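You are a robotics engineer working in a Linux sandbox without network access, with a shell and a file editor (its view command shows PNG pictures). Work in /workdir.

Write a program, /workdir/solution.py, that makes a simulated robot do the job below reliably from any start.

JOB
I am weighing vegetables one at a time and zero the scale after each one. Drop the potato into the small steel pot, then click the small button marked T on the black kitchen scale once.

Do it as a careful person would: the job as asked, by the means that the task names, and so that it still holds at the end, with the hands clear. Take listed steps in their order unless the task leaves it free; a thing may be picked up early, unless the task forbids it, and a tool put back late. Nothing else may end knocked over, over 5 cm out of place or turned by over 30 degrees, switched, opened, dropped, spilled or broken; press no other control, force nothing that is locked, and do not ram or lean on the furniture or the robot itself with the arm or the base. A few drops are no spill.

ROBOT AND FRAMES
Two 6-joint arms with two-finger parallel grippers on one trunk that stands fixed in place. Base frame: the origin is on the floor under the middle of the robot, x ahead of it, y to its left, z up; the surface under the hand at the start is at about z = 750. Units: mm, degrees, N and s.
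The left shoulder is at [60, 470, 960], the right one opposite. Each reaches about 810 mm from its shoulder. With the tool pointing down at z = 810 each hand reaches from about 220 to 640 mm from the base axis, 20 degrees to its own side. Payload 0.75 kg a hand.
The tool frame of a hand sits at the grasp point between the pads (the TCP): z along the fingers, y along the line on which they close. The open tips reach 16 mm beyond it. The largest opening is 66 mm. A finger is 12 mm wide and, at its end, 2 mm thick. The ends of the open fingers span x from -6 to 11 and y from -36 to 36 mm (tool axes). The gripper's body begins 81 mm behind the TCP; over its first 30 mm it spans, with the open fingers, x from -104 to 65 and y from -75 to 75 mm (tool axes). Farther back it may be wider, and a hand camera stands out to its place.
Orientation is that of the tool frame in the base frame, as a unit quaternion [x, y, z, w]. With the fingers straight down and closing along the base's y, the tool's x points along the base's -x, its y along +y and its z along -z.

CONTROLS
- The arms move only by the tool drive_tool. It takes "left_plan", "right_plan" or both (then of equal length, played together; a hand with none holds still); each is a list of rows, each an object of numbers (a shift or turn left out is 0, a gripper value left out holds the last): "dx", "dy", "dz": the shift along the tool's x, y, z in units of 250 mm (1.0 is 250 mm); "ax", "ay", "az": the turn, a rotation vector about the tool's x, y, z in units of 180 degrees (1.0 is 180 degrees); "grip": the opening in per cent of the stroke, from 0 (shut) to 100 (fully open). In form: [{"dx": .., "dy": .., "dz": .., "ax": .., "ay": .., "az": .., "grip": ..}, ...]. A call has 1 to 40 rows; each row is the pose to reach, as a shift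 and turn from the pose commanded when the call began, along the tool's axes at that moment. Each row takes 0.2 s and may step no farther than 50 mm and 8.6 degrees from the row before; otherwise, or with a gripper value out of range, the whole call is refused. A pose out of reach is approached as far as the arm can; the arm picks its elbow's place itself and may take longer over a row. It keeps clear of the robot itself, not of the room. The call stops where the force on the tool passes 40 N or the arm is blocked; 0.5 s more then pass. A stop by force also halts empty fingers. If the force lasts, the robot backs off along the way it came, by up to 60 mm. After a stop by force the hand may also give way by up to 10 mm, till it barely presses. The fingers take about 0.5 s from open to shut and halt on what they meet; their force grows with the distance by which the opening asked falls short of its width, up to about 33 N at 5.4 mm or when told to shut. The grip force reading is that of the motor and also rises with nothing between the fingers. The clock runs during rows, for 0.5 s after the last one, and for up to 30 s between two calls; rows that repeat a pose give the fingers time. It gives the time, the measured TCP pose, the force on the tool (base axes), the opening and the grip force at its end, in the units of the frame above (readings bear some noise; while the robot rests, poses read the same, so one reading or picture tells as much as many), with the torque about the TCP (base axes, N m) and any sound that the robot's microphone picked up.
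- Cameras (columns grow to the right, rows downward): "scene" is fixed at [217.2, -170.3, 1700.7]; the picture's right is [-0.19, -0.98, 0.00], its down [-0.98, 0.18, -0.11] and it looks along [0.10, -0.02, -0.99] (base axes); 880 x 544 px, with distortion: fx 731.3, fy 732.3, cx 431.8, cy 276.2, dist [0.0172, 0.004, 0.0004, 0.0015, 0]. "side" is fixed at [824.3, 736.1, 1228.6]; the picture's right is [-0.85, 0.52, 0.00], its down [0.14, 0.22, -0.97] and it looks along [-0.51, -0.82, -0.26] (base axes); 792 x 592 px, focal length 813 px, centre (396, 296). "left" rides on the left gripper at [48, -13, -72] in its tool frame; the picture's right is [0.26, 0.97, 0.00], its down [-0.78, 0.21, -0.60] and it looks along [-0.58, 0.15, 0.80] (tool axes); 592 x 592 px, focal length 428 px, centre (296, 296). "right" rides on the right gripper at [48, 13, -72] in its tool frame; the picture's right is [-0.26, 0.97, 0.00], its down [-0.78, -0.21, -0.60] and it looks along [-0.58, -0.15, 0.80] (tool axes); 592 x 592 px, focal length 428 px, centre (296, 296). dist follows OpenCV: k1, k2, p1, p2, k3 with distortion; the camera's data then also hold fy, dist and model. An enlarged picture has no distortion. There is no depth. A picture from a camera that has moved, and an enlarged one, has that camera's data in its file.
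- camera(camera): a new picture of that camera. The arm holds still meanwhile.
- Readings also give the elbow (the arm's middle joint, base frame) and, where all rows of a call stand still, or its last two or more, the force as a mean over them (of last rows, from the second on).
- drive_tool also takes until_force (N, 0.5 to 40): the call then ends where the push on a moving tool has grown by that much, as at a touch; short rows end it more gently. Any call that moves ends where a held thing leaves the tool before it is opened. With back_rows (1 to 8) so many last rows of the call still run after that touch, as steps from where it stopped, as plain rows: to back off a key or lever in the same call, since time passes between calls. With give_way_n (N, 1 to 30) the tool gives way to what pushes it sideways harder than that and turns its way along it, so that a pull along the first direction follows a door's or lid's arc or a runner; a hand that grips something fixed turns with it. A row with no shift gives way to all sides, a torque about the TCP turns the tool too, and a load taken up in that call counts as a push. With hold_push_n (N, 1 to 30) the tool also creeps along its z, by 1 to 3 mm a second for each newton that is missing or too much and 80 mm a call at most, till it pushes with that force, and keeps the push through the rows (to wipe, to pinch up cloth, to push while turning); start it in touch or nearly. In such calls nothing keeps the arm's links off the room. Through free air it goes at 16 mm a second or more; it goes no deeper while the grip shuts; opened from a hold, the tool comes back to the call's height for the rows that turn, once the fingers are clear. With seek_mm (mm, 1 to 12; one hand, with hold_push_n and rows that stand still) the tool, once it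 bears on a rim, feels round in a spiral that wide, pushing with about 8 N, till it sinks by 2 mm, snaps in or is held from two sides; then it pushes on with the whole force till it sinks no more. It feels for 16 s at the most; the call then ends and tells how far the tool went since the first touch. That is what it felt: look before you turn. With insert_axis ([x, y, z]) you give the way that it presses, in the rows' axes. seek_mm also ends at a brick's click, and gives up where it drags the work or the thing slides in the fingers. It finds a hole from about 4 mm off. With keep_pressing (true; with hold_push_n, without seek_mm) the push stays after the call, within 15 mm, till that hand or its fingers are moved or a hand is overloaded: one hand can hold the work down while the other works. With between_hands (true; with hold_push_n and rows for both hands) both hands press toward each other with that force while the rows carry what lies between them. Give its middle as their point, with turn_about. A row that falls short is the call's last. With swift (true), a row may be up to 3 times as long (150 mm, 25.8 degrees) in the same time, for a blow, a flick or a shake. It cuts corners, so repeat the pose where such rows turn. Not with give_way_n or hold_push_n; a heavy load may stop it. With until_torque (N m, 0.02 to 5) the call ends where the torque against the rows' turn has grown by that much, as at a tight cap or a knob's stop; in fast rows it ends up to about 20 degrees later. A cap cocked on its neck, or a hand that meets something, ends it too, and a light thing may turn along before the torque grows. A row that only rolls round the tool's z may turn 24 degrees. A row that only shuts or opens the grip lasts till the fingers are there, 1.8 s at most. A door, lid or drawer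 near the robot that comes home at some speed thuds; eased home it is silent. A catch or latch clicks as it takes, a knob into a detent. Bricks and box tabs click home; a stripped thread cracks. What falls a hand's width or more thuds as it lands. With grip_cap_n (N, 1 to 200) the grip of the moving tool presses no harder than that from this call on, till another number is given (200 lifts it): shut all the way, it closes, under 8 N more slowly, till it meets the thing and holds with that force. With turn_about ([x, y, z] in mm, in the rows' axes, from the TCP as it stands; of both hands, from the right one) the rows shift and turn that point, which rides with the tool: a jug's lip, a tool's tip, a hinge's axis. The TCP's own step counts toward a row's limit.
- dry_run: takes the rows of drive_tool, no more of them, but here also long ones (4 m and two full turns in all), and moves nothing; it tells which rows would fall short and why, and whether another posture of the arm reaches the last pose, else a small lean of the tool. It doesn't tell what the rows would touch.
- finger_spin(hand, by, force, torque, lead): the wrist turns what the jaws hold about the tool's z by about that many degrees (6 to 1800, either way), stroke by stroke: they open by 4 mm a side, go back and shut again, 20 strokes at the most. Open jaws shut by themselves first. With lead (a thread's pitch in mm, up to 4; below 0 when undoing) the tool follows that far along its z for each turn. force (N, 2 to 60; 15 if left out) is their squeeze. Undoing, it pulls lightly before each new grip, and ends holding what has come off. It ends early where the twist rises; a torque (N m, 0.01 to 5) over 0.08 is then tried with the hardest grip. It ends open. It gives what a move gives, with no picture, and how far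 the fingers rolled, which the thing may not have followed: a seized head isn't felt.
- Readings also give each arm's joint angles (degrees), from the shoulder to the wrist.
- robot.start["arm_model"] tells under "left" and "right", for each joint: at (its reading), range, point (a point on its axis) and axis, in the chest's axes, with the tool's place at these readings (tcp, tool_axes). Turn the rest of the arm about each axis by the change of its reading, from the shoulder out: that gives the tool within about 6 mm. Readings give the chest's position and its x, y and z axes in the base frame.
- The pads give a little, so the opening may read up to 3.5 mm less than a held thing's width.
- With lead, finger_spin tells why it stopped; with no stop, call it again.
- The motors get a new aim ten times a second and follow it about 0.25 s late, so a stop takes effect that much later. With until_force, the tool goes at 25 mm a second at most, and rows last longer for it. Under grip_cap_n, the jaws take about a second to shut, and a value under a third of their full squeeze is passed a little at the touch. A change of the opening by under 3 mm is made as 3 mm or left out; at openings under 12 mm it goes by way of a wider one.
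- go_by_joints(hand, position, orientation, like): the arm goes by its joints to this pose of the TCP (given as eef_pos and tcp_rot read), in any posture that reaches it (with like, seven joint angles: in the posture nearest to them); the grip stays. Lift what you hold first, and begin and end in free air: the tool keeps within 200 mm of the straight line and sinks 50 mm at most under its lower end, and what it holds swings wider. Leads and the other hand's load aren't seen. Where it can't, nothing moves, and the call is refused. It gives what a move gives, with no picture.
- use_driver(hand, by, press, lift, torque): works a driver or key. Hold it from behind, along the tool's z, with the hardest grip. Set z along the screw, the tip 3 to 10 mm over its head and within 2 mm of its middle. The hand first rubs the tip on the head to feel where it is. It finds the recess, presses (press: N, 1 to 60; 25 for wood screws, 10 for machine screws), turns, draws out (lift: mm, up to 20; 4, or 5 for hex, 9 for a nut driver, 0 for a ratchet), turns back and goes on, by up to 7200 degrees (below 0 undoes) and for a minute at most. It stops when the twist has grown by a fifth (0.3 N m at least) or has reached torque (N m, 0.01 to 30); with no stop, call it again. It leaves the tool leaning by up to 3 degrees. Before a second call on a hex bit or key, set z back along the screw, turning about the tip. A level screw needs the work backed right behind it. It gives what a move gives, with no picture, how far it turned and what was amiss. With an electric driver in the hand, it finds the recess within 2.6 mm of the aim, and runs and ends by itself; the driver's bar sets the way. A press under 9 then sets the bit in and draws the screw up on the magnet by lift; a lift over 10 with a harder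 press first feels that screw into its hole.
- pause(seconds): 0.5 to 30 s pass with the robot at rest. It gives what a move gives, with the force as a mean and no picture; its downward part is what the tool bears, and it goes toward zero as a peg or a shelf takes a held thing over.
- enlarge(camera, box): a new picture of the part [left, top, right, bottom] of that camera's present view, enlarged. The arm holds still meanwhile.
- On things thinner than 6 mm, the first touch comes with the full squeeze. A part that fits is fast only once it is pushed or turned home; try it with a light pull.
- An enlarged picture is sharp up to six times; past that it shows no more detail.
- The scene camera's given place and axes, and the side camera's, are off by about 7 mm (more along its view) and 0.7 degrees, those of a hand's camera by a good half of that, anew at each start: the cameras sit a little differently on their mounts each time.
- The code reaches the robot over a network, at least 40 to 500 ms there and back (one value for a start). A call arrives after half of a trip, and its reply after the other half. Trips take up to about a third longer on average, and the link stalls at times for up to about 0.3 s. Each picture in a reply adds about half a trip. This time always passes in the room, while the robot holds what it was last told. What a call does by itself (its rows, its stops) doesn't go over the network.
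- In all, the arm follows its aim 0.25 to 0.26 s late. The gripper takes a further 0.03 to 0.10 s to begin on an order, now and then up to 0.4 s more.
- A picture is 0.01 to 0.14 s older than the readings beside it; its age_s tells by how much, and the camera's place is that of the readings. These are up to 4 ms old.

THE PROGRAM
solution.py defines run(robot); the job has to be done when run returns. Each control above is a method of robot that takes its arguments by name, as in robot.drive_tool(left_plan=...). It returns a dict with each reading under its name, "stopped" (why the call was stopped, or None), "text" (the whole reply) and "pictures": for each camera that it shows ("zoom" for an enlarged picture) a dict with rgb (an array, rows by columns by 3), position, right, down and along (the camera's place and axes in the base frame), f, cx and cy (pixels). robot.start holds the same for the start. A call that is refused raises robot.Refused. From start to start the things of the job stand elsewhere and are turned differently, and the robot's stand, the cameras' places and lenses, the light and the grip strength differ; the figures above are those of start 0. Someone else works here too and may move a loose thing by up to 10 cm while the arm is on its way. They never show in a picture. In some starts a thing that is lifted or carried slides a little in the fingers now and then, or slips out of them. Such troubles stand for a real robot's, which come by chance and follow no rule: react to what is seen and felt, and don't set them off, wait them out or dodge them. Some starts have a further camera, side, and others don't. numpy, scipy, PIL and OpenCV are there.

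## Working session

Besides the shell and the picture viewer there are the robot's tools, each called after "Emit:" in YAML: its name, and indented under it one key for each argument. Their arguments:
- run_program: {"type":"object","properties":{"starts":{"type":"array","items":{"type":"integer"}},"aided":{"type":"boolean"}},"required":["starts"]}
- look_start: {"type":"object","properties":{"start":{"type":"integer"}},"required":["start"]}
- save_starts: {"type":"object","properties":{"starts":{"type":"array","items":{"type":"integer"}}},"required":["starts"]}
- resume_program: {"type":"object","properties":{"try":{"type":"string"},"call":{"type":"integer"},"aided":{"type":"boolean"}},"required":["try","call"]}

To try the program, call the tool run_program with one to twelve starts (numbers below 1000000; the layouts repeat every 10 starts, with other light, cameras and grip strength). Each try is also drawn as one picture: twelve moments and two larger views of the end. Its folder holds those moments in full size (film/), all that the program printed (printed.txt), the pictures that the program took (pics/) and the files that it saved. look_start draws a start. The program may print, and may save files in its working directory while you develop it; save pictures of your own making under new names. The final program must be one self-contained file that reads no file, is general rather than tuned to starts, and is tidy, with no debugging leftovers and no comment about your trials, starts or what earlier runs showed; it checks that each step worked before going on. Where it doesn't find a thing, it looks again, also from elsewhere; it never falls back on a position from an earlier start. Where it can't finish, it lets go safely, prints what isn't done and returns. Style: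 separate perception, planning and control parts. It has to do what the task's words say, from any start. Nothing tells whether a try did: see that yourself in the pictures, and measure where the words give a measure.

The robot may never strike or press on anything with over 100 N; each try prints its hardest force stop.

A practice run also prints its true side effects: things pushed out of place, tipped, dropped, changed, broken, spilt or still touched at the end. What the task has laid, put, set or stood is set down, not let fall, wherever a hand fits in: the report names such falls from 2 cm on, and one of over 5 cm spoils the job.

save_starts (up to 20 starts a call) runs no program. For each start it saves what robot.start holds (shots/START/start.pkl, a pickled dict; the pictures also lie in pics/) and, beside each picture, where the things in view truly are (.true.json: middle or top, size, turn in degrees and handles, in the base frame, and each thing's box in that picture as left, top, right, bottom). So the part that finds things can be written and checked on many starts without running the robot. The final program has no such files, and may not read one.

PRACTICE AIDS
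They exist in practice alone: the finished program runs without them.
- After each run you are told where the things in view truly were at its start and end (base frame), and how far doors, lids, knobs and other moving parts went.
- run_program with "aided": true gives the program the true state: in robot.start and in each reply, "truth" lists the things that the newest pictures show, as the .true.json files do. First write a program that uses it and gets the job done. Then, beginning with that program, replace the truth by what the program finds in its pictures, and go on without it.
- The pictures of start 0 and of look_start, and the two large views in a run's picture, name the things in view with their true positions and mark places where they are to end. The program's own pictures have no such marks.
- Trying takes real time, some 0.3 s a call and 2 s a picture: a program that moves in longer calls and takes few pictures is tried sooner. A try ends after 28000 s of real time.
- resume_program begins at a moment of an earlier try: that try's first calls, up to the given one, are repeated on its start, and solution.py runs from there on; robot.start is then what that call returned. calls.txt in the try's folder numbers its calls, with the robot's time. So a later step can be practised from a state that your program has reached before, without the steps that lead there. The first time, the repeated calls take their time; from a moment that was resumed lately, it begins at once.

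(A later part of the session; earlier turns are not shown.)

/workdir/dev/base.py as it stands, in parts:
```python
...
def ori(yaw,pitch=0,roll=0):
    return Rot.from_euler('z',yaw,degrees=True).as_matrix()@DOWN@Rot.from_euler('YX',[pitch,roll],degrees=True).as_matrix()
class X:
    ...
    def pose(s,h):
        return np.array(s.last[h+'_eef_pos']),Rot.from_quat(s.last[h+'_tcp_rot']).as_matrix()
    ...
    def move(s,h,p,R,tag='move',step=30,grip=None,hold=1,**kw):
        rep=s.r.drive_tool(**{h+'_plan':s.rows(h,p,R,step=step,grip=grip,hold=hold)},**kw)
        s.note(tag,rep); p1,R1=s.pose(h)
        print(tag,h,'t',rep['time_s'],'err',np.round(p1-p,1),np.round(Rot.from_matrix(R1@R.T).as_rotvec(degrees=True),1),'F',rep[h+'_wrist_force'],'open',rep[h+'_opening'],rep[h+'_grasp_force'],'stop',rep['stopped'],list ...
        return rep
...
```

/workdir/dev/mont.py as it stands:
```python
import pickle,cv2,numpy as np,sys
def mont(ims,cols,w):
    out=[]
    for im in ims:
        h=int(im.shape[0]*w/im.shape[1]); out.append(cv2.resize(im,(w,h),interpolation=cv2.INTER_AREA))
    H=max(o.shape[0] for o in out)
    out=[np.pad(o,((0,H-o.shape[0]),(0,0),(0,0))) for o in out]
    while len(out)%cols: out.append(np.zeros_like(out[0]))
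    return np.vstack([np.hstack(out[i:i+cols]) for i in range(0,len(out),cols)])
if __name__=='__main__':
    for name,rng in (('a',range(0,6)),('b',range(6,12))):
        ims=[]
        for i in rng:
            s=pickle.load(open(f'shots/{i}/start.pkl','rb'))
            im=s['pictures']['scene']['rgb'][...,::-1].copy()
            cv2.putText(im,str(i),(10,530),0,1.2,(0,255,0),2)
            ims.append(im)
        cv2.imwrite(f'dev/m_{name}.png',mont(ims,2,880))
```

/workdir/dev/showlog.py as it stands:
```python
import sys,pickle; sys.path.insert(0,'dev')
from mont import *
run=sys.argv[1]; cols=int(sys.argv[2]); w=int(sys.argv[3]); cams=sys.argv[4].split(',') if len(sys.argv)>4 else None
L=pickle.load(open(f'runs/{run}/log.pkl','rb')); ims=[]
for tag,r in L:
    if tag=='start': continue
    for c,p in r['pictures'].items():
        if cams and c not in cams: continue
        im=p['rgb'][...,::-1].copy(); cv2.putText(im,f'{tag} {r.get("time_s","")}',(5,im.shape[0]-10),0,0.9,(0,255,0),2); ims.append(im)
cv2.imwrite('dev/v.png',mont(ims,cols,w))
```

Emit:
run_program:
  starts: [0,9]
  aided: true

```text
start 0: the program ran to its end; ended at 43 s after 40 calls; force stops 0; side effects: none; picture: runs/004_start0/film.png
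truly, at the start (base frame, mm): potato middle [404.0, -23.0, 772.0], turned -170.0 degrees; small steel pot middle [438.0, -160.0, 808.0], turned -90.0 degrees; kitchen scale tare button middle [334.0, -215.0, 769.0], slid to -0.0 (shut 0.0, open 2.0); spice mill crank middle [566.0, -200.0, 909.0], turned to 0.0 degrees (shut 0.0, open 360.0); kitchen scale middle [420.0, -160.0, 759.0], turned -90.0 degrees; steel plate middle [530.0, -440.0, 762.0], turned 102.0 degrees; steel bowl middle [580.0, -490.0, 773.0], turned 157.0 degrees; spice mill drawer middle [630.0, -178.0, 774.0], slid to 0.0 (shut 0.0, open 70.0); box spice mill middle [630.0, -200.0, 816.0], turned 180.0 degrees
truly, at the end (base frame, mm): potato middle [404.0, -20.0, 772.0], turned -170.0 degrees; small steel pot middle [438.0, -160.0, 808.0], turned -90.0 degrees; kitchen scale tare button middle [334.0, -215.0, 769.0], slid to -0.0 (shut 0.0, open 2.0); kitchen scale middle [420.0, -160.0, 759.0], turned -90.0 degrees; spice mill crank middle [566.0, -200.0, 909.0], turned to 0.0 degrees (shut 0.0, open 360.0); box spice mill middle [630.0, -200.0, 816.0], turned 180.0 degrees; spice mill drawer middle [630.0, -178.0, 774.0], slid to 0.0 (shut 0.0, open 70.0); steel plate middle [530.0, -440.0, 762.0], turned 102.0 degrees; steel bowl middle [580.0, -490.0, 773.0], turned 157.0 degrees
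truly, parts that move: kitchen scale tare button slides from 0 (shut) to 2 (open) mm: -0 at the start, -0 to 2 on the way, -0 at the end; spice mill crank turns from 0 (shut) to 360 (open) degrees: 0 at the start, 0 to 0 on the way, 0 at the end; spice mill drawer slides from 0 (shut) to 70 (open) mm: 0 at the start, 0 to 0 on the way, 0 at the end
.0 0.1 stop None []
pot170 right t 20.7 err [-0.6  2.3 -3.2] [-0.1  0.1  0. ] F [18.0, 15.0, 3.4] open 1.0 0.0 stop None []
pot130 right t 22.1 err [ 0.3 -1.1  6.6] [ 0.4 -0.4  0. ] F [12.8, 11.9, 3.2] open 1.0 0.0 stop None []
pot100 right t 23.4 err [ 0.3 -0.2 13.7] [ 1.4 -1.2 -0.1] F [2.2, 2.2, 7.5] open 1.0 0.0 stop None []
in right t 27.7 err [ 1.  -0.2  0.9] [-0.1 -0.1  0.1] F [4.1, 2.0, 5.4] open 1.0 0.1 stop None []
oment: [-0.24, 0.33, 0.0]
right_opening: 9.9
right_grasp_force: 0.0
right_joint angles: [39.3, 35.4, 0.0, 81.5, -0.1, 63.5, -20.8]
right_elbow: [232.1, -328.8, 1169.9]
right joints allow a turn about the tool's z of: [190.0, -150.0]
chest position: [0.0, 0.1, 959.9]
chest axes: [[1.0, 0.0, 0.0], [0.0, 1.0, 0.0], [0.0, 0.0, 1.0]]
up right t 31.3 err [ -1.5   1.  -22.8] [-1.8  2.   0.2] F [-0.2, -0.8, -8.1] open 9.9 0.0 stop None []
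move right t 34.1 err [ 1.9 -1.1  6.6] [ 0.8 -0.7  0.1] F [12.9, 11.5, 2.6] open 0.0 19.2 stop None []
b130 right t 35.5 err [ 3.2  2.1 12.8] [ 1.4 -1.5  0. ] F [1.9, 1.2, 7.3] open 0.0 19.0 stop None []
b80 right t 37.0 err [ 0.8 -0.5 -2.1] [-0.2 -0.2  0. ] F [2.9, 1.6, 6.3] open 0.0 19.3 stop None []
b45 right t 38.4 err [-1.1 -0.2  0.6] [ 0.1 -0.1 -0.1] F [2.1, 1.3, 6.1] open 0.0 19.1 stop None []
press right t 41.0 err [-0.6  0.9 15.2] [ 0.   0.  -0.1] F [-0.6, -0.3, 3.6] open 0.0 19.1 stop stopped in row 10 (right hand): the force on the tool changed by as much as was asked; the commanded pose now lies on the row's line, as far along as the tool got []
time_s: 41.0
left_eef_pos: [331.3, 379.9, 1058.4]
left_tcp_rot: [0.0, 1.0, -0.005, -0.004]
left_wrist_force: [0.6, -0.5, -0.3]
left_moment: [0.01, 0.1, 0.01]
left_opening: 66.0
left_grasp_force: 0.0
l ... ow a turn about the tool's z of: [130.0, -220.0]
chest position: [-0.1, 0.1, 959.9]
chest axes: [[1.0, 0.0, 0.0001], [0.0, 1.0, 0.0], [-0.0001, 0.0, 1.0]]
heard: click
stopped in row 10 (right hand): the force on the tool changed by as much as was asked; the commanded pose now lies on the row's line, as far along as the tool got
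up right t 42.8 err [ -4.8  -2.9 -11.5] [-0.9  1.1 -0.1] F [-0.2, 0.0, -9.7] open 0.0 19.8 stop None []
oment: [0.3, -0.3, -0.05]
right_opening: 0.0
right_grasp_force: 19.8
right_joint angles: [43.0, 11.4, 0.0, 109.8, 0.2, 60.4, 43.0]
right_elbow: [146.1, -390.1, 1241.9]
right joints allow a turn about the tool's z of: [130.0, -210.0]
chest position: [0.0, 0.1, 959.9]
chest axes: [[1.0, 0.0, 0.0], [0.0, 1.0, 0.0], [0.0, 0.0, 1.0]]

start 9: the program ran to its end; ended at 42 s after 40 calls; force stops 0; side effects: none; picture: runs/004_start9/film.png
truly, at the start (base frame, mm): potato middle [298.0, 37.0, 772.0], turned -68.0 degrees; small steel pot middle [438.0, -110.0, 808.0], turned -90.0 degrees; kitchen scale tare button middle [334.0, -165.0, 769.0], slid to -0.0 (shut 0.0, open 2.0); spice mill crank middle [566.0, -150.0, 909.0], turned to 0.0 degrees (shut 0.0, open 360.0); kitchen scale middle [420.0, -110.0, 759.0], turned -90.0 degrees; box spice mill middle [630.0, -150.0, 816.0], turned 180.0 degrees; steel plate middle [530.0, -390.0, 762.0], turned 102.0 degrees; spice mill drawer middle [630.0, -128.0, 774.0], slid to 0.0 (shut 0.0, open 70.0); steel bowl middle [580.0, -440.0, 773.0], turned 157.0 degrees
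truly, at the end (base frame, mm): potato middle [436.0, -110.0, 794.0], turned -120.0 degrees; small steel pot middle [438.0, -110.0, 808.0], turned -90.0 degrees; kitchen scale tare button middle [334.0, -165.0, 769.0], slid to -0.0 (shut 0.0, open 2.0); kitchen scale middle [420.0, -110.0, 759.0], turned -90.0 degrees; spice mill crank middle [566.0, -150.0, 909.0], turned to 0.0 degrees (shut 0.0, open 360.0); box spice mill middle [630.0, -150.0, 816.0], turned 180.0 degrees; spice mill drawer middle [630.0, -128.0, 774.0], slid to 0.0 (shut 0.0, open 70.0); steel plate middle [530.0, -390.0, 762.0], turned 102.0 degrees; steel bowl middle [580.0, -440.0, 773.0], turned 157.0 degrees
truly, parts that move: kitchen scale tare button slides from 0 (shut) to 2 (open) mm: -0 at the start, -0 to 2 on the way, -0 at the end; spice mill crank turns from 0 (shut) to 360 (open) degrees: 0 at the start, 0 to 0 on the way, 0 at the end; spice mill drawer slides from 0 (shut) to 70 (open) mm: 0 at the start, 0 to 0 on the way, 0 at the end
[2.9 0.7 4.3] [ 0.6 -0.1 -0.5] F [21.5, 19.2, 2.6] open 50.4 20.8 stop None []
pot100 right t 22.7 err [1.  0.  9.7] [ 0.5 -0.9 -0.3] F [13.2, 10.7, 2.6] open 50.4 20.9 stop None []
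in right t 26.7 err [-1.5  0.6 16.6] [ 0.3 -0.5  0. ] F [-2.4, -2.4, -3.4] open 50.4 21.1 stop stopped in row 9 (right hand): the force on the tool changed by as much as was asked; the commanded pose now lies on the row's line, as far along as the tool got []
: [-0.21, 0.05, -0.03]
right_opening: 59.4
right_grasp_force: 0.0
right_joint angles: [43.8, 39.6, 0.0, 70.1, -0.2, 69.8, -16.2]
right_elbow: [231.0, -306.0, 1153.2]
right joints allow a turn about the tool's z of: [190.0, -150.0]
chest position: [-0.0, -0.1, 960.1]
chest axes: [[1.0, 0.0, 0.0], [0.0, 1.0, 0.0], [0.0, 0.0, 1.0]]
up right t 30.8 err [ -1.6   0.  -13.1] [-1.1  1.1 -0.1] F [-2.9, -2.6, -9.1] open 59.4 0.0 stop None []
move right t 33.5 err [2.2 0.9 9.3] [ 0.5 -0.7  0.5] F [14.2, 13.7, 2.9] open 0.0 16.8 stop None []
b130 right t 34.9 err [ 1.6  1.5 13.4] [ 1.5 -1.4  0. ] F [1.9, 1.5, 6.3] open 0.0 16.4 stop None []
b80 right t 36.4 err [0.7 1.3 0.1] [0.2 0.  0. ] F [2.5, 3.6, 6.6] open 0.0 16.5 stop None []
b45 right t 37.7 err [-0.1  0.3  0.1] [0.  0.1 0. ] F [3.6, 3.5, 6.6] open 0.0 16.6 stop None []
press right t 40.2 err [-0.8 -0.2 15.9] [0.1 0.2 0. ] F [-2.9, -3.1, 0.2] open 0.0 16.4 stop stopped in row 9 (right hand): the force on the tool changed by as much as was asked; the commanded pose now lies on the row's line, as far along as the tool got []
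time_s: 40.2
left_eef_pos: [329.4, 379.5, 1058.6]
left_tcp_rot: [-0.003, 1.0, -0.004, -0.006]
left_wrist_force: [-0.4, 0.1, 0.5]
left_moment: [-0.08, -0.06, -0.02]
left_opening: 66.1
left_grasp_force: ... nts allow a turn about the tool's z of: [120.0, -220.0]
chest position: [-0.0, -0.1, 960.1]
chest axes: [[1.0, 0.0, 0.0], [0.0, 1.0, 0.0], [0.0, 0.0, 1.0]]
heard: click
stopped in row 9 (right hand): the force on the tool changed by as much as was asked; the commanded pose now lies on the row's line, as far along as the tool got
up right t 41.9 err [ -2.4  -3.5 -11.3] [-1.1  1.  -0.1] F [-1.6, -1.3, -8.3] open 0.0 16.7 stop None []
ment: [0.29, -0.2, 0.0]
right_opening: 0.0
right_grasp_force: 16.7
right_joint angles: [48.0, 17.4, 0.0, 100.7, 0.0, 63.4, 48.0]
right_elbow: [157.9, -360.9, 1229.0]
right joints allow a turn about the tool's z of: [120.0, -220.0]
chest position: [-0.0, -0.1, 960.1]
chest axes: [[1.0, 0.0, 0.0], [0.0, 1.0, 0.0], [0.0, 0.0, 1.0]]
```

```bash
cd /workdir; for s in 0 9; do python3 -c "
import pickle
for tag,r in pickle.load(open('runs/004_start$s/log.pkl','rb'))[:30]:
    if 'time_s' in r: print(tag,r.get('time_s'),[(t['centre'],t['yaw'],t['tilt']) for t in r['truth'] if t['name']=='potato'],r.get('right_eef_pos'),r['right_opening'],r['right_grasp_force'],(r['stopped'] or '')[:70],r.get('heard'))
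"; done; python3 dev/showlog.py 004_start9 5 360
```

```text
start 0.0 [([404.0, -23.0, 772.0], -170.0, 0)] [394.3, -404.7, 1119.6] 66.0 0.1  None
move 3.2 [([404.0, -23.0, 772.0], -170.0, 0)] [394.4, -404.6, 1119.6] 66.0 0.1  None
p200 6.8 [([404.0, -23.0, 772.0], -170.0, 0)] [406.2, -25.5, 973.9] 66.0 0.0  None
p130 8.3 [([404.0, -23.0, 772.0], -170.0, 0)] [402.1, -23.4, 878.4] 66.0 0.1  None
p70 9.7 [([404.0, -23.0, 772.0], -170.0, 0)] [403.3, -21.7, 841.5] 66.0 0.1  None
p35 11.0 [([404.0, -23.0, 772.0], -170.0, 0)] [407.5, -18.3, 831.2] 66.0 0.1  None
p0 13.2 [([404.0, -23.0, 772.0], -170.0, 0)] [403.8, -22.8, 800.3] 66.0 0.0 stopped in row 4 (right hand): the force on the tool changed by as muc None
close 16.3 [([404.0, -20.0, 772.0], -170.0, 0)] [405.3, -20.8, 808.9] 1.0 0.1 stopped in row 2 (right hand): the held thing left the tool; the comma None
lift 18.2 [([404.0, -20.0, 772.0], -170.0, 0)] [403.9, -20.8, 933.9] 1.0 0.1  None
pot170 20.7 [([404.0, -20.0, 772.0], -170.0, 0)] [437.4, -157.7, 974.8] 1.0 0.0  None
pot130 22.1 [([404.0, -20.0, 772.0], -170.0, 0)] [438.3, -161.1, 944.6] 1.0 0.0  None
pot100 23.4 [([404.0, -20.0, 772.0], -170.0, 0)] [438.3, -160.2, 921.7] 1.0 0.0  None
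in 27.7 [([404.0, -20.0, 772.0], -170.0, 0)] [439.0, -160.2, 836.9] 1.0 0.1  None
open 29.4 [([404.0, -20.0, 772.0], -170.0, 0)] [438.3, -160.8, 834.5] 9.9 0.0  None
up 31.3 [([404.0, -20.0, 772.0], -170.0, 0)] [436.5, -159.0, 955.2] 9.9 0.0  None
move 34.1 [([404.0, -20.0, 772.0], -170.0, 0)] [335.9, -216.1, 975.6] 0.0 19.2  None
start 0.0 [([298.0, 37.0, 772.0], -68.0, 0)] [357.4, -217.5, 1035.3] 66.1 0.1  None
move 3.2 [([298.0, 37.0, 772.0], -68.0, 0)] [357.3, -217.5, 1035.3] 66.1 0.1  None
p200 7.5 [([298.0, 37.0, 772.0], -68.0, 0)] [299.1, 36.2, 971.9] 66.1 0.0  None
p130 9.0 [([298.0, 37.0, 772.0], -68.0, 0)] [297.6, 36.8, 889.2] 66.1 0.1  None
p70 10.3 [([298.0, 37.0, 772.0], -68.0, 0)] [297.9, 41.3, 853.7] 66.1 0.1  None
p35 11.6 [([298.0, 37.0, 772.0], -68.0, 0)] [297.2, 37.3, 814.3] 66.1 0.0  None
p0 14.0 [([298.0, 37.0, 772.0], -68.0, 0)] [298.3, 37.5, 776.6] 66.1 0.1  None
close 15.5 [([298.0, 37.0, 772.0], -69.0, 0)] [298.4, 37.3, 776.4] 50.4 21.0  None
lift 17.6 [([296.0, 33.0, 908.0], -68.0, 3)] [297.9, 33.0, 912.2] 50.4 21.2  None
pot170 20.1 [([438.0, -109.0, 973.0], -119.0, 3)] [439.5, -109.6, 976.3] 50.4 20.7  None
pot130 21.4 [([440.0, -109.0, 939.0], -120.0, 1)] [440.9, -109.3, 942.3] 50.4 20.8  None
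pot100 22.7 [([438.0, -109.0, 914.0], -120.0, 1)] [439.0, -110.0, 917.7] 50.4 20.9  None
in 26.7 [([436.0, -109.0, 849.0], -120.0, 1)] [436.5, -109.4, 852.6] 50.4 21.1 stopped in row 9 (right hand): the force on the tool changed by as muc None
open 28.9 [([436.0, -110.0, 794.0], -120.0, 0)] [436.6, -109.5, 852.6] 59.4 0.0  None
up 30.8 [([436.0, -110.0, 794.0], -120.0, 0)] [436.4, -110.0, 964.9] 59.4 0.0  None
move 33.5 [([436.0, -110.0, 794.0], -120.0, 0)] [336.2, -164.1, 978.3] 0.0 16.8  None
```

View /workdir/dev/v.png

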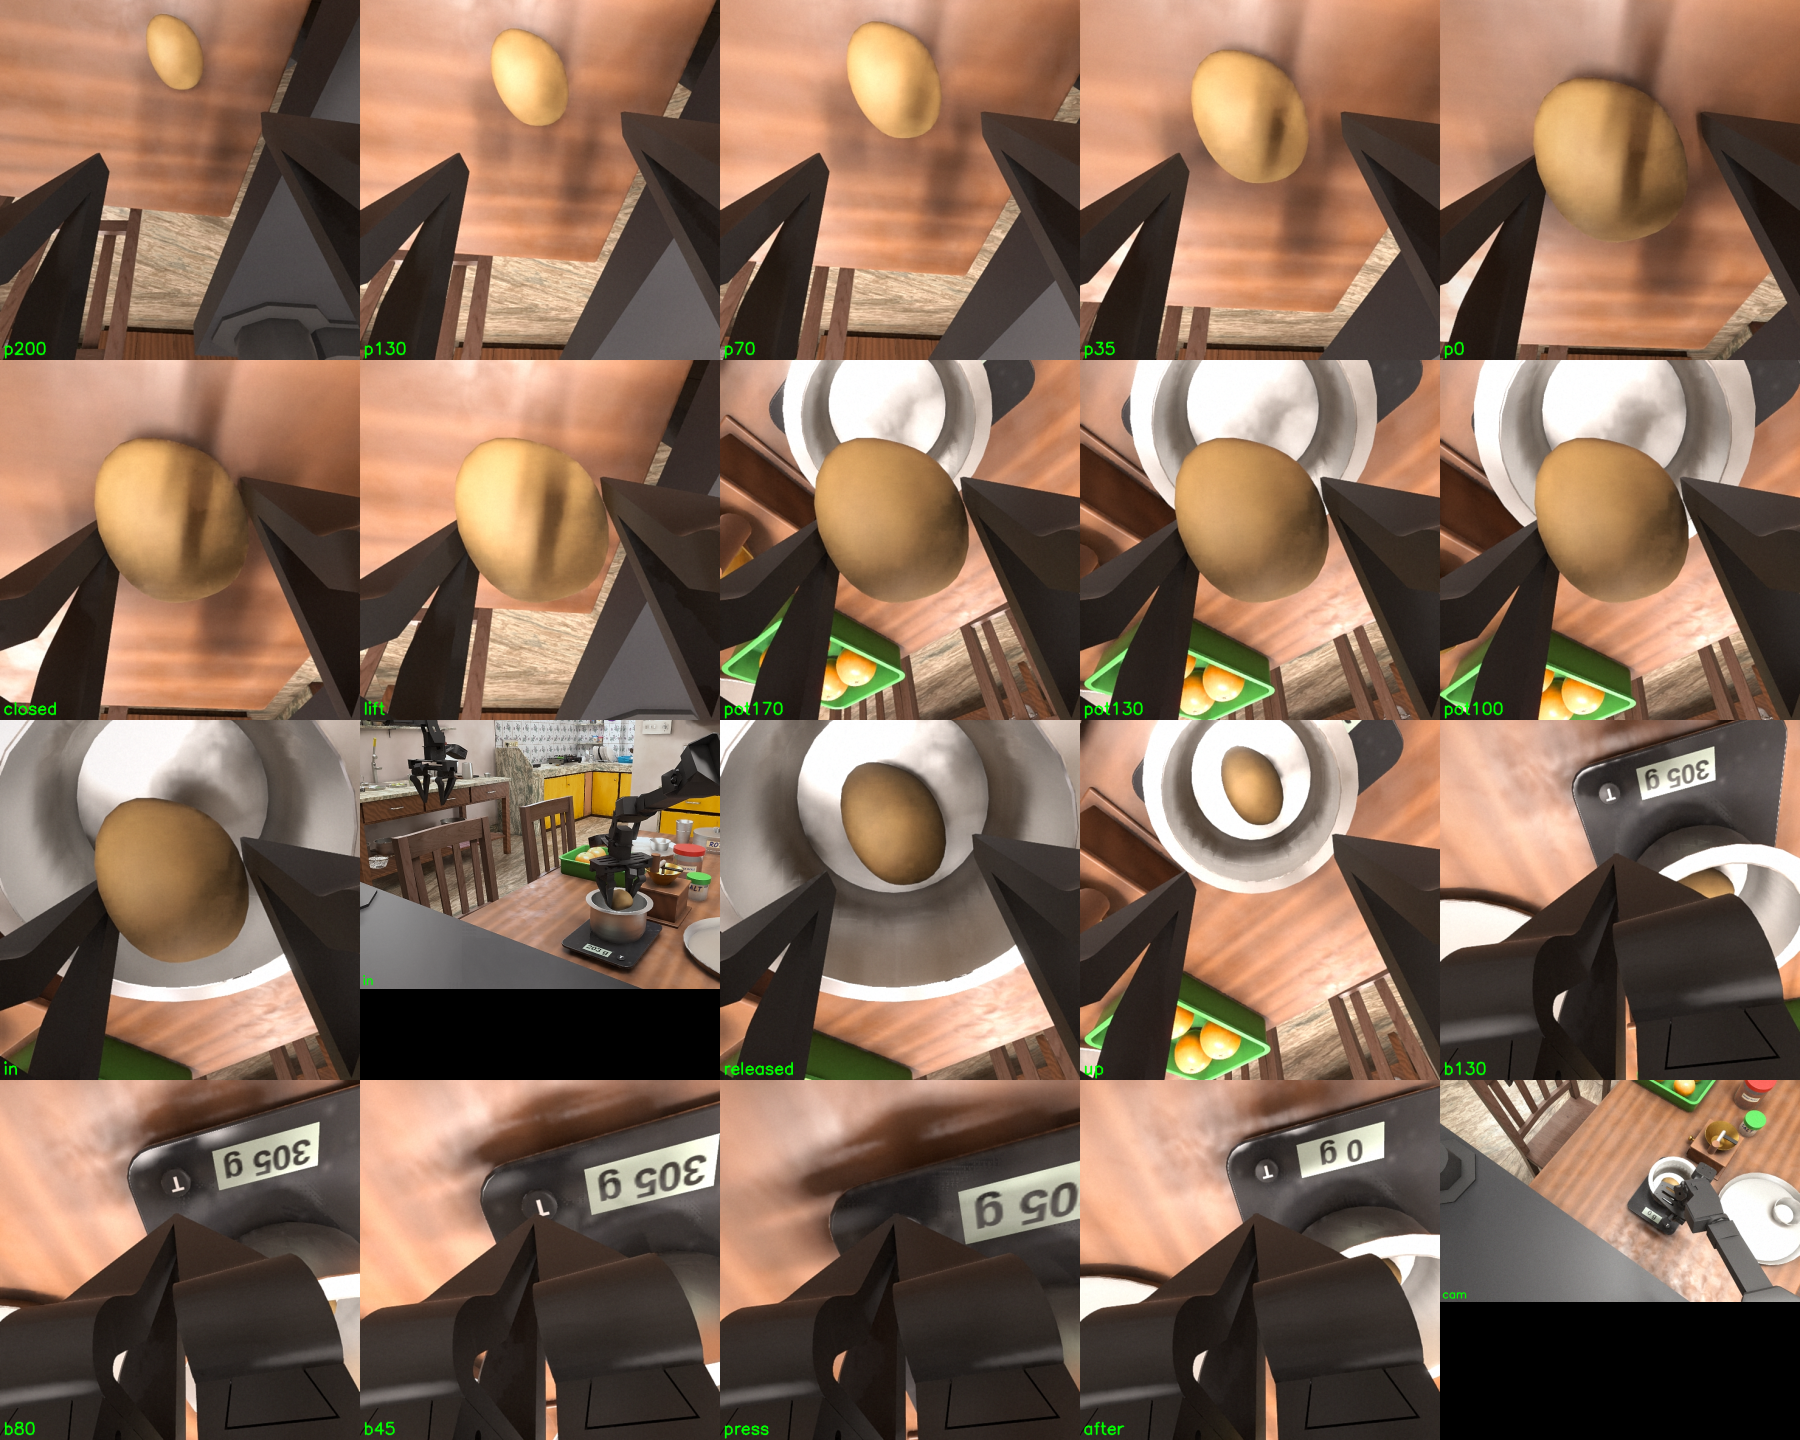

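```bash
cd /workdir; cat > dev/kin.py <<'E'
class Kin:
    def __init__(s,start,h):
        m=start['arm_model'][h]; s.idx=[i for i,r in enumerate(m['range']) if r[1]>r[0]]
        c=np.array(start['chest position'])
        s.at=np.array(m['at'])[s.idx]; s.pt=np.array(m['point'])[s.idx]+c; s.ax=np.array(m['axis'])[s.idx]; s.ax/=np.linalg.norm(s.ax,axis=1)[:,None]
        s.tcp=np.array(m['tcp'])+c; s.R=Rot.from_matrix(np.array(m['tool_axes']).T).as_matrix()
    def fk(s,q):
        Rs=Rot.from_rotvec(s.ax*(q-s.at)[:,None],degrees=True).as_matrix()
        R=np.eye(3); t=np.zeros(3); A=[];P=[]
        for Rj,a,p in zip(Rs,s.ax,s.pt):
            A.append(R@a); P.append(R@p+t); t=t+R@(p-Rj@p); R=R@Rj
        p=R@s.tcp+t; A=np.array(A)
        return p,R@s.R,np.vstack([np.cross(A,p-np.array(P)).T,A.T])
    def ik(s,p,R,q):
        q=np.array(q,float)
        for _ in range(30):
            p1,R1,J=s.fk(q); e=np.r_[p-p1,Rot.from_matrix(R@R1.T).as_rotvec()]
            if np.abs(e*[1,1,1,200,200,200]).max()<.01: break
            d=np.degrees(np.linalg.solve(J,e)); q+=d*min(1,20/np.abs(d).max())
        return q
E
cat dev/base.py dev/kin.py > solution.py; cat >> solution.py <<'E'
def run(robot):
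    x=X(robot); K=Kin(robot.start,'right'); rng=np.random.default_rng(1)
    x.move('left',[330,400,1060],ori(0))
    cp,cR=x.pose('right'); out=[]
    def go(p,R,step=30):
        nonlocal cp,cR
        d=cR.T@(p-cp); w=Rot.from_matrix(cR.T@R).as_rotvec(degrees=True)
        n=int(max(1,np.ceil(np.linalg.norm(d)/step),np.ceil(np.linalg.norm(w)/7)))
        rows=[dict(zip(('dx','dy','dz','ax','ay','az'),map(float,np.r_[d*k/n/250,w*k/n/180]))) for k in list(range(1,n+1))+[n]]
        rep=robot.drive_tool(right_plan=rows); cp,cR=p,R
        out.append((p,R,{k:v for k,v in rep.items() if k!='text'}))
        if rep['stopped']: print(rep['stopped'])
    for k in range(14):
        r=rng.uniform(380,570); a=np.radians(rng.uniform(35,60))
        p=np.array([60+r*np.cos(a),-470+r*np.sin(a),rng.uniform(990,1020)]); 
        R=ori(rng.uniform(0,90),rng.uniform(-20,5),rng.uniform(-10,10))
        go(p,R)
        go(p+[0,0,-25],R,10)
        go(p+[0,0,-25]+rng.normal(0,4,3),R,10)
    pickle.dump(({k:v for k,v in robot.start.items() if k!='pictures'},out),open('fr.pkl','wb'))
E
```

```text
(no output)
```

Emit:
run_program:
  starts: [0,9,2]

```text
start 0: the program ran to its end; ended at 71 s after 43 calls; force stops 0; side effects: none; picture: runs/005_start0/film.png
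truly, at the start (base frame, mm): potato middle [404.0, -23.0, 772.0], turned -170.0 degrees; small steel pot middle [438.0, -160.0, 808.0], turned -90.0 degrees; kitchen scale tare button middle [334.0, -215.0, 769.0], slid to -0.0 (shut 0.0, open 2.0); spice mill crank middle [566.0, -200.0, 909.0], turned to 0.0 degrees (shut 0.0, open 360.0); kitchen scale middle [420.0, -160.0, 759.0], turned -90.0 degrees; steel plate middle [530.0, -440.0, 762.0], turned 102.0 degrees; steel bowl middle [580.0, -490.0, 773.0], turned 157.0 degrees; spice mill drawer middle [630.0, -178.0, 774.0], slid to 0.0 (shut 0.0, open 70.0); box spice mill middle [630.0, -200.0, 816.0], turned 180.0 degrees
truly, at the end (base frame, mm): potato middle [404.0, -23.0, 772.0], turned -170.0 degrees; small steel pot middle [438.0, -160.0, 808.0], turned -90.0 degrees; kitchen scale tare button middle [334.0, -215.0, 769.0], slid to -0.0 (shut 0.0, open 2.0); kitchen scale middle [420.0, -160.0, 759.0], turned -90.0 degrees; spice mill crank middle [566.0, -200.0, 909.0], turned to 0.0 degrees (shut 0.0, open 360.0); box spice mill middle [630.0, -200.0, 816.0], turned 180.0 degrees; spice mill drawer middle [630.0, -178.0, 774.0], slid to 0.0 (shut 0.0, open 70.0); steel plate middle [530.0, -440.0, 762.0], turned 102.0 degrees
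truly, parts that move: kitchen scale tare button slides from 0 (shut) to 2 (open) mm: -0 at the start, -0 to -0 on the way, -0 at the end; spice mill crank turns from 0 (shut) to 360 (open) degrees: 0 at the start, 0 to 0 on the way, 0 at the end; spice mill drawer slides from 0 (shut) to 70 (open) mm: 0 at the start, 0 to 0 on the way, 0 at the end
move left t 3.4 err [ 3.4 -1.9  1. ] [-0.6  0.3  0.2] F [14.0, -4.8, 4.5] open 66.0 0.2 stop None []

start 9: the program ran to its end; ended at 71 s after 43 calls; force stops 0; side effects: none; picture: runs/005_start9/film.png
truly, at the start (base frame, mm): potato middle [298.0, 37.0, 772.0], turned -68.0 degrees; small steel pot middle [438.0, -110.0, 808.0], turned -90.0 degrees; kitchen scale tare button middle [334.0, -165.0, 769.0], slid to -0.0 (shut 0.0, open 2.0); spice mill crank middle [566.0, -150.0, 909.0], turned to 0.0 degrees (shut 0.0, open 360.0); kitchen scale middle [420.0, -110.0, 759.0], turned -90.0 degrees; box spice mill middle [630.0, -150.0, 816.0], turned 180.0 degrees; steel plate middle [530.0, -390.0, 762.0], turned 102.0 degrees; spice mill drawer middle [630.0, -128.0, 774.0], slid to 0.0 (shut 0.0, open 70.0); steel bowl middle [580.0, -440.0, 773.0], turned 157.0 degrees
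truly, at the end (base frame, mm): potato middle [298.0, 37.0, 772.0], turned -68.0 degrees; small steel pot middle [438.0, -110.0, 808.0], turned -90.0 degrees; kitchen scale tare button middle [334.0, -165.0, 769.0], slid to -0.0 (shut 0.0, open 2.0); kitchen scale middle [420.0, -110.0, 759.0], turned -90.0 degrees; spice mill crank middle [566.0, -150.0, 909.0], turned to 0.0 degrees (shut 0.0, open 360.0); box spice mill middle [630.0, -150.0, 816.0], turned 180.0 degrees; spice mill drawer middle [630.0, -128.0, 774.0], slid to 0.0 (shut 0.0, open 70.0); steel plate middle [530.0, -390.0, 762.0], turned 102.0 degrees
truly, parts that move: kitchen scale tare button slides from 0 (shut) to 2 (open) mm: -0 at the start, -0 to -0 on the way, -0 at the end; spice mill crank turns from 0 (shut) to 360 (open) degrees: 0 at the start, 0 to 0 on the way, 0 at the end; spice mill drawer slides from 0 (shut) to 70 (open) mm: 0 at the start, 0 to 0 on the way, 0 at the end
move left t 3.4 err [-0.9 -0.2 -2.3] [-0.7  0.8  0.2] F [11.3, -3.0, 6.1] open 66.1 0.2 stop None []

start 2: the program ran to its end; ended at 70 s after 43 calls; force stops 0; side effects: none; picture: runs/005_start2/film.png
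truly, at the start (base frame, mm): potato middle [467.0, 41.0, 772.0], turned 88.0 degrees; small steel pot middle [388.0, -110.0, 808.0], turned -90.0 degrees; kitchen scale tare button middle [284.0, -165.0, 769.0], slid to -0.0 (shut 0.0, open 2.0); spice mill crank middle [516.0, -150.0, 909.0], turned to 0.0 degrees (shut 0.0, open 360.0); kitchen scale middle [370.0, -110.0, 759.0], turned -90.0 degrees; steel plate middle [480.0, -390.0, 762.0], turned 102.0 degrees; box spice mill middle [580.0, -150.0, 816.0], turned 180.0 degrees; steel bowl middle [530.0, -440.0, 773.0], turned 157.0 degrees; spice mill drawer middle [580.0, -128.0, 774.0], slid to 0.0 (shut 0.0, open 70.0); jar lid middle [740.0, -210.0, 811.0], turned -99.0 degrees
truly, at the end (base frame, mm): potato middle [467.0, 41.0, 772.0], turned 88.0 degrees; small steel pot middle [388.0, -110.0, 808.0], turned -90.0 degrees; kitchen scale tare button middle [284.0, -165.0, 769.0], slid to -0.0 (shut 0.0, open 2.0); spice mill crank middle [516.0, -150.0, 909.0], turned to 0.0 degrees (shut 0.0, open 360.0); kitchen scale middle [370.0, -110.0, 759.0], turned -90.0 degrees; box spice mill middle [580.0, -150.0, 816.0], turned 180.0 degrees; spice mill drawer middle [580.0, -128.0, 774.0], slid to 0.0 (shut 0.0, open 70.0); steel plate middle [480.0, -390.0, 762.0], turned 102.0 degrees; steel bowl middle [530.0, -440.0, 773.0], turned 157.0 degrees
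truly, parts that move: kitchen scale tare button slides from 0 (shut) to 2 (open) mm: -0 at the start, -0 to -0 on the way, -0 at the end; spice mill crank turns from 0 (shut) to 360 (open) degrees: 0 at the start, 0 to 0 on the way, 0 at the end; spice mill drawer slides from 0 (shut) to 70 (open) mm: 0 at the start, 0 to 0 on the way, 0 at the end
move left t 2.8 err [ 0.9 -1.8 -2.5] [-0.5  0.5  0.1] F [12.5, -5.2, 5.0] open 65.9 0.0 stop None []
```

```bash
cd /workdir; cat > dev/fr.py <<'E'
exec(open('dev/base.py').read()); exec(open('dev/kin.py').read())
np.set_printoptions(precision=2,suppress=True,linewidth=170)
for st in (0,9,2):
    start,out=pickle.load(open(f'runs/005_start{st}/fr.pkl','rb')); K=Kin(start,'right')
    qp=K.at.copy(); E=[];D=[];TAU=[];FK=[];Q=[]
    for p,R,r in out:
        qj=np.array(r['right_joint angles'])[K.idx]
        pm=np.array(r['right_eef_pos']); Rm=Rot.from_quat(r['right_tcp_rot']).as_matrix()
        q=K.ik(pm,Rm,qj); FK.append(q-qj)
        qc=K.ik(p,R,q); J=K.fk(q)[2]
        tau=J.T@np.r_[np.array(r['right_wrist_force'])/1000,r['right_moment']]
        tau=J[:3].T@np.array(r['right_wrist_force'])/1000+J[3:].T@np.array(r['right_moment'])
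        E.append(qc-q);D.append(q-qp);TAU.append(tau);Q.append(q); qp=q
    E,D,TAU,Q=map(np.array,(E,D,TAU,Q))
    print('start',st,'ik-vs-reading',np.abs(FK).max(0))
    for j in range(6):
        pos=D[:,j]>.5; neg=D[:,j]<-.5
        A=np.c_[TAU[:,j],np.ones(len(E))]; k=np.linalg.lstsq(A,E[:,j],rcond=None)[0]
        print(j,'+ %.2f±%.2f  - %.2f±%.2f'%(E[pos,j].mean(),E[pos,j].std(),E[neg,j].mean(),E[neg,j].std()),' e=k*tau+b',k,'res %.3f'%(A@k-E[:,j]).std())
    if st==0:
        for q,d,e,t in list(zip(Q,D,E,TAU))[:15]: print(q[1:3],d,e,t[1:3])
E
python3 dev/fr.py
```

```text
start 0 ik-vs-reading [0.09 0.18 0.43 0.14 0.31 0.17]
0 + -0.43±0.50  - -0.70±0.53  e=k*tau+b [-0.15 -0.58] res 0.510
1 + 1.17±0.98  - 0.02±1.89  e=k*tau+b [0.03 0.44] res 1.279
2 + -1.80±3.14  - -2.46±2.16  e=k*tau+b [-0.  -1.9] res 2.724
3 + 0.63±0.15  - 0.44±0.22  e=k*tau+b [-0.29  0.56] res 0.209
4 + 1.61±1.24  - 1.03±1.81  e=k*tau+b [-0.07  1.17] res 1.572
5 + 0.28±0.41  - 0.08±0.45  e=k*tau+b [-5.19  0.13] res 0.459
[16.49 81.42] [ 44.6   18.72   0.16   6.85 -28.64 -42.21] [ 0.02  0.61 -0.91  0.87 -0.12 -0.27] [1.29 5.5 ]
[17.65 83.8 ] [ 0.27  1.16  2.38 -0.05 -4.23 -0.09] [-0.25  0.29  0.29  1.13 -0.27 -0.82] [-2.78 -2.33]
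[17.89 83.84] [0.4  0.24 0.04 0.03 0.04 0.13] [-0.26  0.14 -0.16  1.01 -0.04 -0.49] [0.69 3.44]
[ 5.98 94.71] [ -4.19 -11.91  10.87  -3.81   9.85  52.62] [-0.16 -1.47  0.17  0.63  0.45  0.24] [-0.17 -5.39]
[ 6.03 98.3 ] [-0.02  0.04  3.59  0.05 -4.21  0.13] [-0.14 -0.57  0.23  0.65  0.07 -0.19] [-1.37 -3.31]
[ 5.94 98.63] [-0.13 -0.08  0.33  0.01 -0.24 -0.14] [-0.28 -0.13 -0.32  0.66  0.2  -0.33] [-1.05 -3.21]
[ 8.71 88.89] [ -4.36   2.76  -9.74 -15.37   4.84   3.62] [-0.48  0.48 -0.6   0.28  0.27 -0.51] [1.   5.05]
[ 9.73 91.43] [-0.14  1.02  2.54 -0.41 -3.63  0.58] [-0.34  0.27  0.6   0.46 -0.54 -0.1 ] [-2.43 -2.18]
[ 9.43 94.86] [ 0.09 -0.29  3.43 -0.11 -0.9   0.69] [-0.02 -1.79  0.5   0.49 -0.51 -0.17] [-0.1  -5.25]
[ 4.7  95.94] [ -8.18  -4.74   1.08  11.89 -10.21 -32.93] [-0.26 -1.36 -0.42  0.61 -0.18 -0.18] [ 2.07 -0.42]
[ 4.73 98.82] [-0.03  0.03  2.88 -0.1  -4.34  0.13] [-0.24 -0.49  0.41  0.69 -0.47 -0.28] [-1.65 -4.08]
[ 4.68 98.14] [ 0.81 -0.05 -0.68 -0.12  0.34  0.81] [ 0.06  0.2  -0.23  0.44 -0.11  0.16] [1.37 5.11]
[ 7.25 92.1 ] [12.07  2.57 -6.04 -7.05 22.86 53.51] [-0.11  0.38 -0.55  0.5   0.37  0.04] [1.47 5.23]
[ 8.39 94.28] [ 0.03  1.14  2.19 -0.11 -3.62  0.43] [-0.14  0.18  0.88  0.51 -0.52  0.24] [-2.33 -2.12]
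[ 8.32 95.7 ] [ 0.09 -0.06  1.42 -0.02 -1.16  0.39] [ 0.05  0.07  0.43  0.52 -0.11  0.25] [-1.74 -2.29]
start 9 ik-vs-reading [0.11 0.18 0.34 0.13 0.21 0.12]
0 + -0.45±0.57  - -0.52±0.46  e=k*tau+b [ 0.03 -0.52] res 0.518
1 + 1.23±0.83  - 0.48±1.94  e=k*tau+b [0.01 0.71] res 1.215
2 + -1.63±3.28  - -2.20±1.85  e=k*tau+b [ 0.01 -1.63] res 2.729
3 + 0.42±0.20  - 0.04±0.31  e=k*tau+b [-0.3   0.17] res 0.312
4 + 1.26±1.00  - 0.94±1.87  e=k*tau+b [-0.1   0.94] res 1.493
5 + 0.39±0.29  - -0.08±0.42  e=k*tau+b [-1.23  0.22] res 0.446
start 2 ik-vs-reading [0.1  0.55 1.18 0.11 0.65 0.2 ]
0 + -0.52±0.68  - -0.67±0.67  e=k*tau+b [-0.01 -0.61] res 0.680
1 + 1.53±1.18  - 0.40±2.01  e=k*tau+b [0.06 0.76] res 1.418
2 + -1.94±3.37  - -2.47±2.68  e=k*tau+b [-0.01 -1.95] res 3.014
3 + 0.22±0.30  - -0.00±0.28  e=k*tau+b [-0.38  0.08] res 0.295
4 + 1.55±1.54  - 1.10±1.91  e=k*tau+b [-0.08  1.15] res 1.704
5 + 0.39±0.45  - 0.07±0.58  e=k*tau+b [-2.67  0.29] res 0.539
```

```bash
cd /workdir; cat > dev/fr2.py <<'E'
exec(open('dev/base.py').read()); exec(open('dev/kin.py').read())
np.set_printoptions(precision=1,suppress=True,linewidth=200)
start,out=pickle.load(open(f'runs/005_start0/fr.pkl','rb')); K=Kin(start,'right')
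pp=np.array(start['right_eef_pos']); qp=K.at.copy()
for p,R,r in out:
    qj=np.array(r['right_joint angles'])[K.idx]
    pm=np.array(r['right_eef_pos']); Rm=Rot.from_quat(r['right_tcp_rot']).as_matrix()
    J=K.fk(qj)[2]; tau=J[:3].T@np.array(r['right_wrist_force'])/1000+J[3:].T@np.array(r['right_moment'])
    print(r['time_s'],'d',p-pp,'meas-cmd',pm-p,Rot.from_matrix(Rm@R.T).as_rotvec(degrees=True),'dq',(qj-qp)[[0,1,2,4]],'tau',tau[[0,1,2,4]]); pp=p; qp=qj
E
python3 dev/fr2.py
```

```text
6.8 d [ -86.8  342.8 -125.3] meas-cmd [-0.1 -5.5 -0.6] [-0.8 -0.4 -0.1] dq [ 44.6  18.8   0.  -28.6] tau [0.1 1.3 5.5 3.9]
8.2 d [  0.   0. -25.] meas-cmd [ 1.3 -0.8  3.5] [-0.4 -0.9 -0.3] dq [ 0.2  1.1  2.5 -4.3] tau [-0.4 -2.8 -2.3 -0.2]
9.2 d [-2.1  2.3  1.5] meas-cmd [ 0.3 -1.5 -0.2] [-0.6 -0.7 -0. ] dq [0.4 0.2 0.  0. ] tau [-0.2  0.7  3.4  2.1]
11.8 d [-18.  -99.4  35.4] meas-cmd [ 2.9  2.  -9.1] [-1.   0.   0.5] dq [ -4.1 -11.8  10.8   9.9] tau [ 0.3 -0.2 -5.4 -4.1]
13.2 d [  0.   0. -25.] meas-cmd [ 1.9  0.4 -2.7] [-0.6 -0.3  0.1] dq [-0.1 -0.1  3.7 -4.2] tau [ 0.1 -1.4 -3.3 -1.3]
14.2 d [ 2.4  0.2 -1.2] meas-cmd [-0.3 -0.9 -2.7] [-0.6 -0.3  0.1] dq [-0.1  0.   0.2 -0.2] tau [ 0.2 -1.1 -3.2 -1.3]
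15.8 d [ 83.6 -33.5  32.5] meas-cmd [-3.   0.6  0.5] [ 0.  -0.3  0.1] dq [-4.4  2.7 -9.6  4.8] tau [-0.2  1.   5.   2.9]
17.1 d [  0.   0. -25.] meas-cmd [0.  1.3 5.4] [-0.1 -0.6  0.2] dq [-0.1  1.1  2.5 -3.8] tau [ 0.6 -2.4 -2.2  0. ]
18.3 d [-10.8  -7.6  -0.7] meas-cmd [ 2.1 -0.1 -9.7] [-1.6  0.8 -0.1] dq [ 0.1 -0.4  3.5 -0.9] tau [ 0.3 -0.1 -5.3 -3.3]
19.9 d [33.7  2.2 32.3] meas-cmd [ -0.9  -0.6 -13. ] [-1.7  1.2  0.2] dq [ -8.1  -4.7   1.  -10.1] tau [ 0.4  2.1 -0.4 -1. ]
21.3 d [  0.   0. -25.] meas-cmd [ 0.7  0.2 -1.6] [-0.8  0.   0.1] dq [-0.2  0.   3.  -4.4] tau [ 0.7 -1.7 -4.1 -1.8]
22.3 d [-1.5  8.2  2.6] meas-cmd [-0.  -2.3  0. ] [-0.5 -0.2  0.2] dq [ 0.9  0.  -0.8  0.4] tau [-0.6  1.4  5.1  2.6]
24.5 d [-76.4   8.4   7.1] meas-cmd [-0.  -1.6  0. ] [-0.1 -0.5  0.3] dq [12.1  2.6 -6.  22.9] tau [-0.6  1.5  5.2  2.5]
25.9 d [  0.   0. -25.] meas-cmd [2.1 1.3 5.9] [ 0.1 -0.7  0.4] dq [ 0.   1.   2.3 -3.8] tau [ 0.4 -2.3 -2.1  0.1]
26.9 d [-2.7 -0.3 -3.8] meas-cmd [2.7 0.  2.9] [-0.  -0.6  0.3] dq [ 0.1  0.   1.3 -1. ] tau [-0.5 -1.7 -2.3 -0.3]
28.5 d [65.  64.4 37.6] meas-cmd [ 0.7 -0.8 -1.3] [-0.5 -0.6  0.1] dq [ -3.3  17.8 -33.1  15.7] tau [-0.3  2.2  6.   3.8]
29.9 d [  0.   0. -25.] meas-cmd [ 0.6 -1.   0.6] [-0.5 -0.7  0.3] dq [ 0.   0.   4.3 -4.4] tau [-0.1 -2.1 -3.  -1.1]
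30.9 d [ 1.3 -3.3  2.9] meas-cmd [ 0.6  0.8 -2.4] [-0.5 -0.6  0.1] dq [-0.3  0.   0.   0.1] tau [0.  1.  3.1 1.8]
33.6 d [ 10.6 -99.   25.1] meas-cmd [  1.6   2.4 -10.5] [-1.3  0.7 -0.1] dq [-10.9 -11.8  14.8  -2.3] tau [ 0.1 -0.2 -5.4 -4. ]
35.0 d [  0.   0. -25.] meas-cmd [ 1.   0.8 -5.6] [-1.   0.3 -0. ] dq [-0.1  0.   3.9 -4.4] tau [-0.  -1.2 -4.6 -2.4]
36.0 d [-1.3  0.2  1.1] meas-cmd [ 1.8  0.4 -7.1] [-1.1  0.4 -0.1] dq [ 0.  -0.1  0.2  0. ] tau [ 0.  -0.7 -4.4 -2.7]
38.6 d [-41.3 176.9   6.7] meas-cmd [ 0.9 -3.1 -2.3] [-0.3 -0.6  0.1] dq [ 20.9  19.8 -33.3  11.4] tau [-0.8  2.5  6.5  4.8]
40.0 d [  0.   0. -25.] meas-cmd [ 1.9 -1.7  3.1] [-0.  -0.8  0.1] dq [ 0.   0.   3.6 -4. ] tau [-0.1 -3.1 -2.7 -0.5]
41.0 d [-6.6  1.   4.9] meas-cmd [ 3.1 -0.4 -1.6] [-0.3 -0.6  0.1] dq [0.6 0.1 0.  0.3] tau [-0.1  0.4  1.8  1.3]
42.4 d [101.8 -36.1  29.3] meas-cmd [-13.3   3.6  -2.5] [-0.2 -0.5  2.2] dq [ -9.3  19.4 -41.4  24.5] tau [-0.   0.   1.1  2. ]
43.8 d [  0.   0. -25.] meas-cmd [-12.2   3.8 -25. ] [-2.   0.9  2.4] dq [  0.   -3.8  17.  -10.7] tau [ 1.3 -2.6 -6.8 -7. ]
44.8 d [-5.9 -0.4 -1.8] meas-cmd [-10.8   2.3 -24.6] [-2.   0.8  2.2] dq [ 0.2 -2.2  4.3 -2.1] tau [ 0.9 -2.7 -7.1 -6.8]
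47.8 d [-129.6  -46.2   15.4] meas-cmd [ -7.1  -0.7 -16.6] [-1.4 -0.   1.9] dq [  4.9 -45.   68.5 -47.6] tau [-0.3 -0.4 -5.4 -3.1]
49.2 d [  0.   0. -25.] meas-cmd [-7.8 -1.7 -5.9] [-0.5 -0.8  2. ] dq [-0.1  0.   3.3 -4.5] tau [-0.  -1.3 -3.1 -1.2]
50.2 d [-2.6 -0.   1.8] meas-cmd [-7.  -1.7 -9.1] [-0.5 -0.5  2.1] dq [0.2 0.  0.2 0. ] tau [ 0.  -0.6 -2.6 -1.4]
53.2 d [147.8 -21.1  28.8] meas-cmd [-10.4   3.4  -5.5] [-0.1 -0.5  2.4] dq [-11.6  19.3 -34.7  23.4] tau [-0.2  2.   5.7  3.5]
54.5 d [  0.   0. -25.] meas-cmd [-9.5  3.5 -0.1] [ 0.3 -0.7  2.2] dq [-0.1  0.3  3.2 -4. ] tau [ 0.9 -3.4 -2.9 -0.5]
55.5 d [-9.  -0.6  0.1] meas-cmd [ -7.8   1.2 -13.7] [-0.7  0.4  2. ] dq [ 0.4  0.   2.4 -0.8] tau [-0.3 -1.6 -4.8 -2.7]
58.7 d [-62.3  79.9  25.9] meas-cmd [-11.6  -0.7  -5.1] [ 0.  -0.6  1.7] dq [ 10.1   4.2 -13.9  13.1] tau [-0.5  2.2  6.2  4. ]
60.1 d [  0.   0. -25.] meas-cmd [-11.3  -0.1  -0.3] [ 0.2 -0.8  2. ] dq [ 0.   0.2  3.6 -4.1] tau [-0.6 -3.1 -2.8 -0.6]
61.1 d [ 4.9  1.5 -3.5] meas-cmd [-15.1  -1.6  -5.1] [-0.5 -0.5  1.9] dq [-0.1  0.9  0.1 -0.2] tau [0.3 2.1 6.  4.3]
64.1 d [100.8 -31.8  23.3] meas-cmd [-13.3   5.9  -4.6] [ 0.  -0.3  2.4] dq [ -7.   12.1 -24.5  10.9] tau [-0.9  3.5  7.3  5.9]
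65.5 d [  0.   0. -25.] meas-cmd [-10.4   6.7  -1.5] [ 0.2 -0.7  2.2] dq [-0.1  0.1  4.1 -4.3] tau [ 0.6 -3.4 -3.  -1.1]
66.5 d [3.4 0.1 0.1] meas-cmd [-11.2   5.4  -5.4] [-0.  -0.5  2. ] dq [-0.3  0.5 -0.3 -0.1] tau [-1.   3.5  7.1  5.4]
68.7 d [-147.   -13.6   30.9] meas-cmd [ -5.4  -0.3 -20.7] [-1.3  0.2  1.7] dq [  7.9 -18.5  27.2   1.4] tau [ 0.5 -0.4 -5.9 -4.8]
70.0 d [  0.   0. -25.] meas-cmd [ -6.9  -1.2 -13.3] [-1.   0.1  2. ] dq [ 0.   0.   3.4 -3.7] tau [-0.  -1.3 -4.8 -2.8]
71.2 d [-9.9  2.5 10.2] meas-cmd [ -6.3  -0.2 -21.9] [-1.5  0.2  2.1] dq [ 1.3 -0.3  0.1  0.7] tau [ 0.   0.2 -4.3 -3.7]
```

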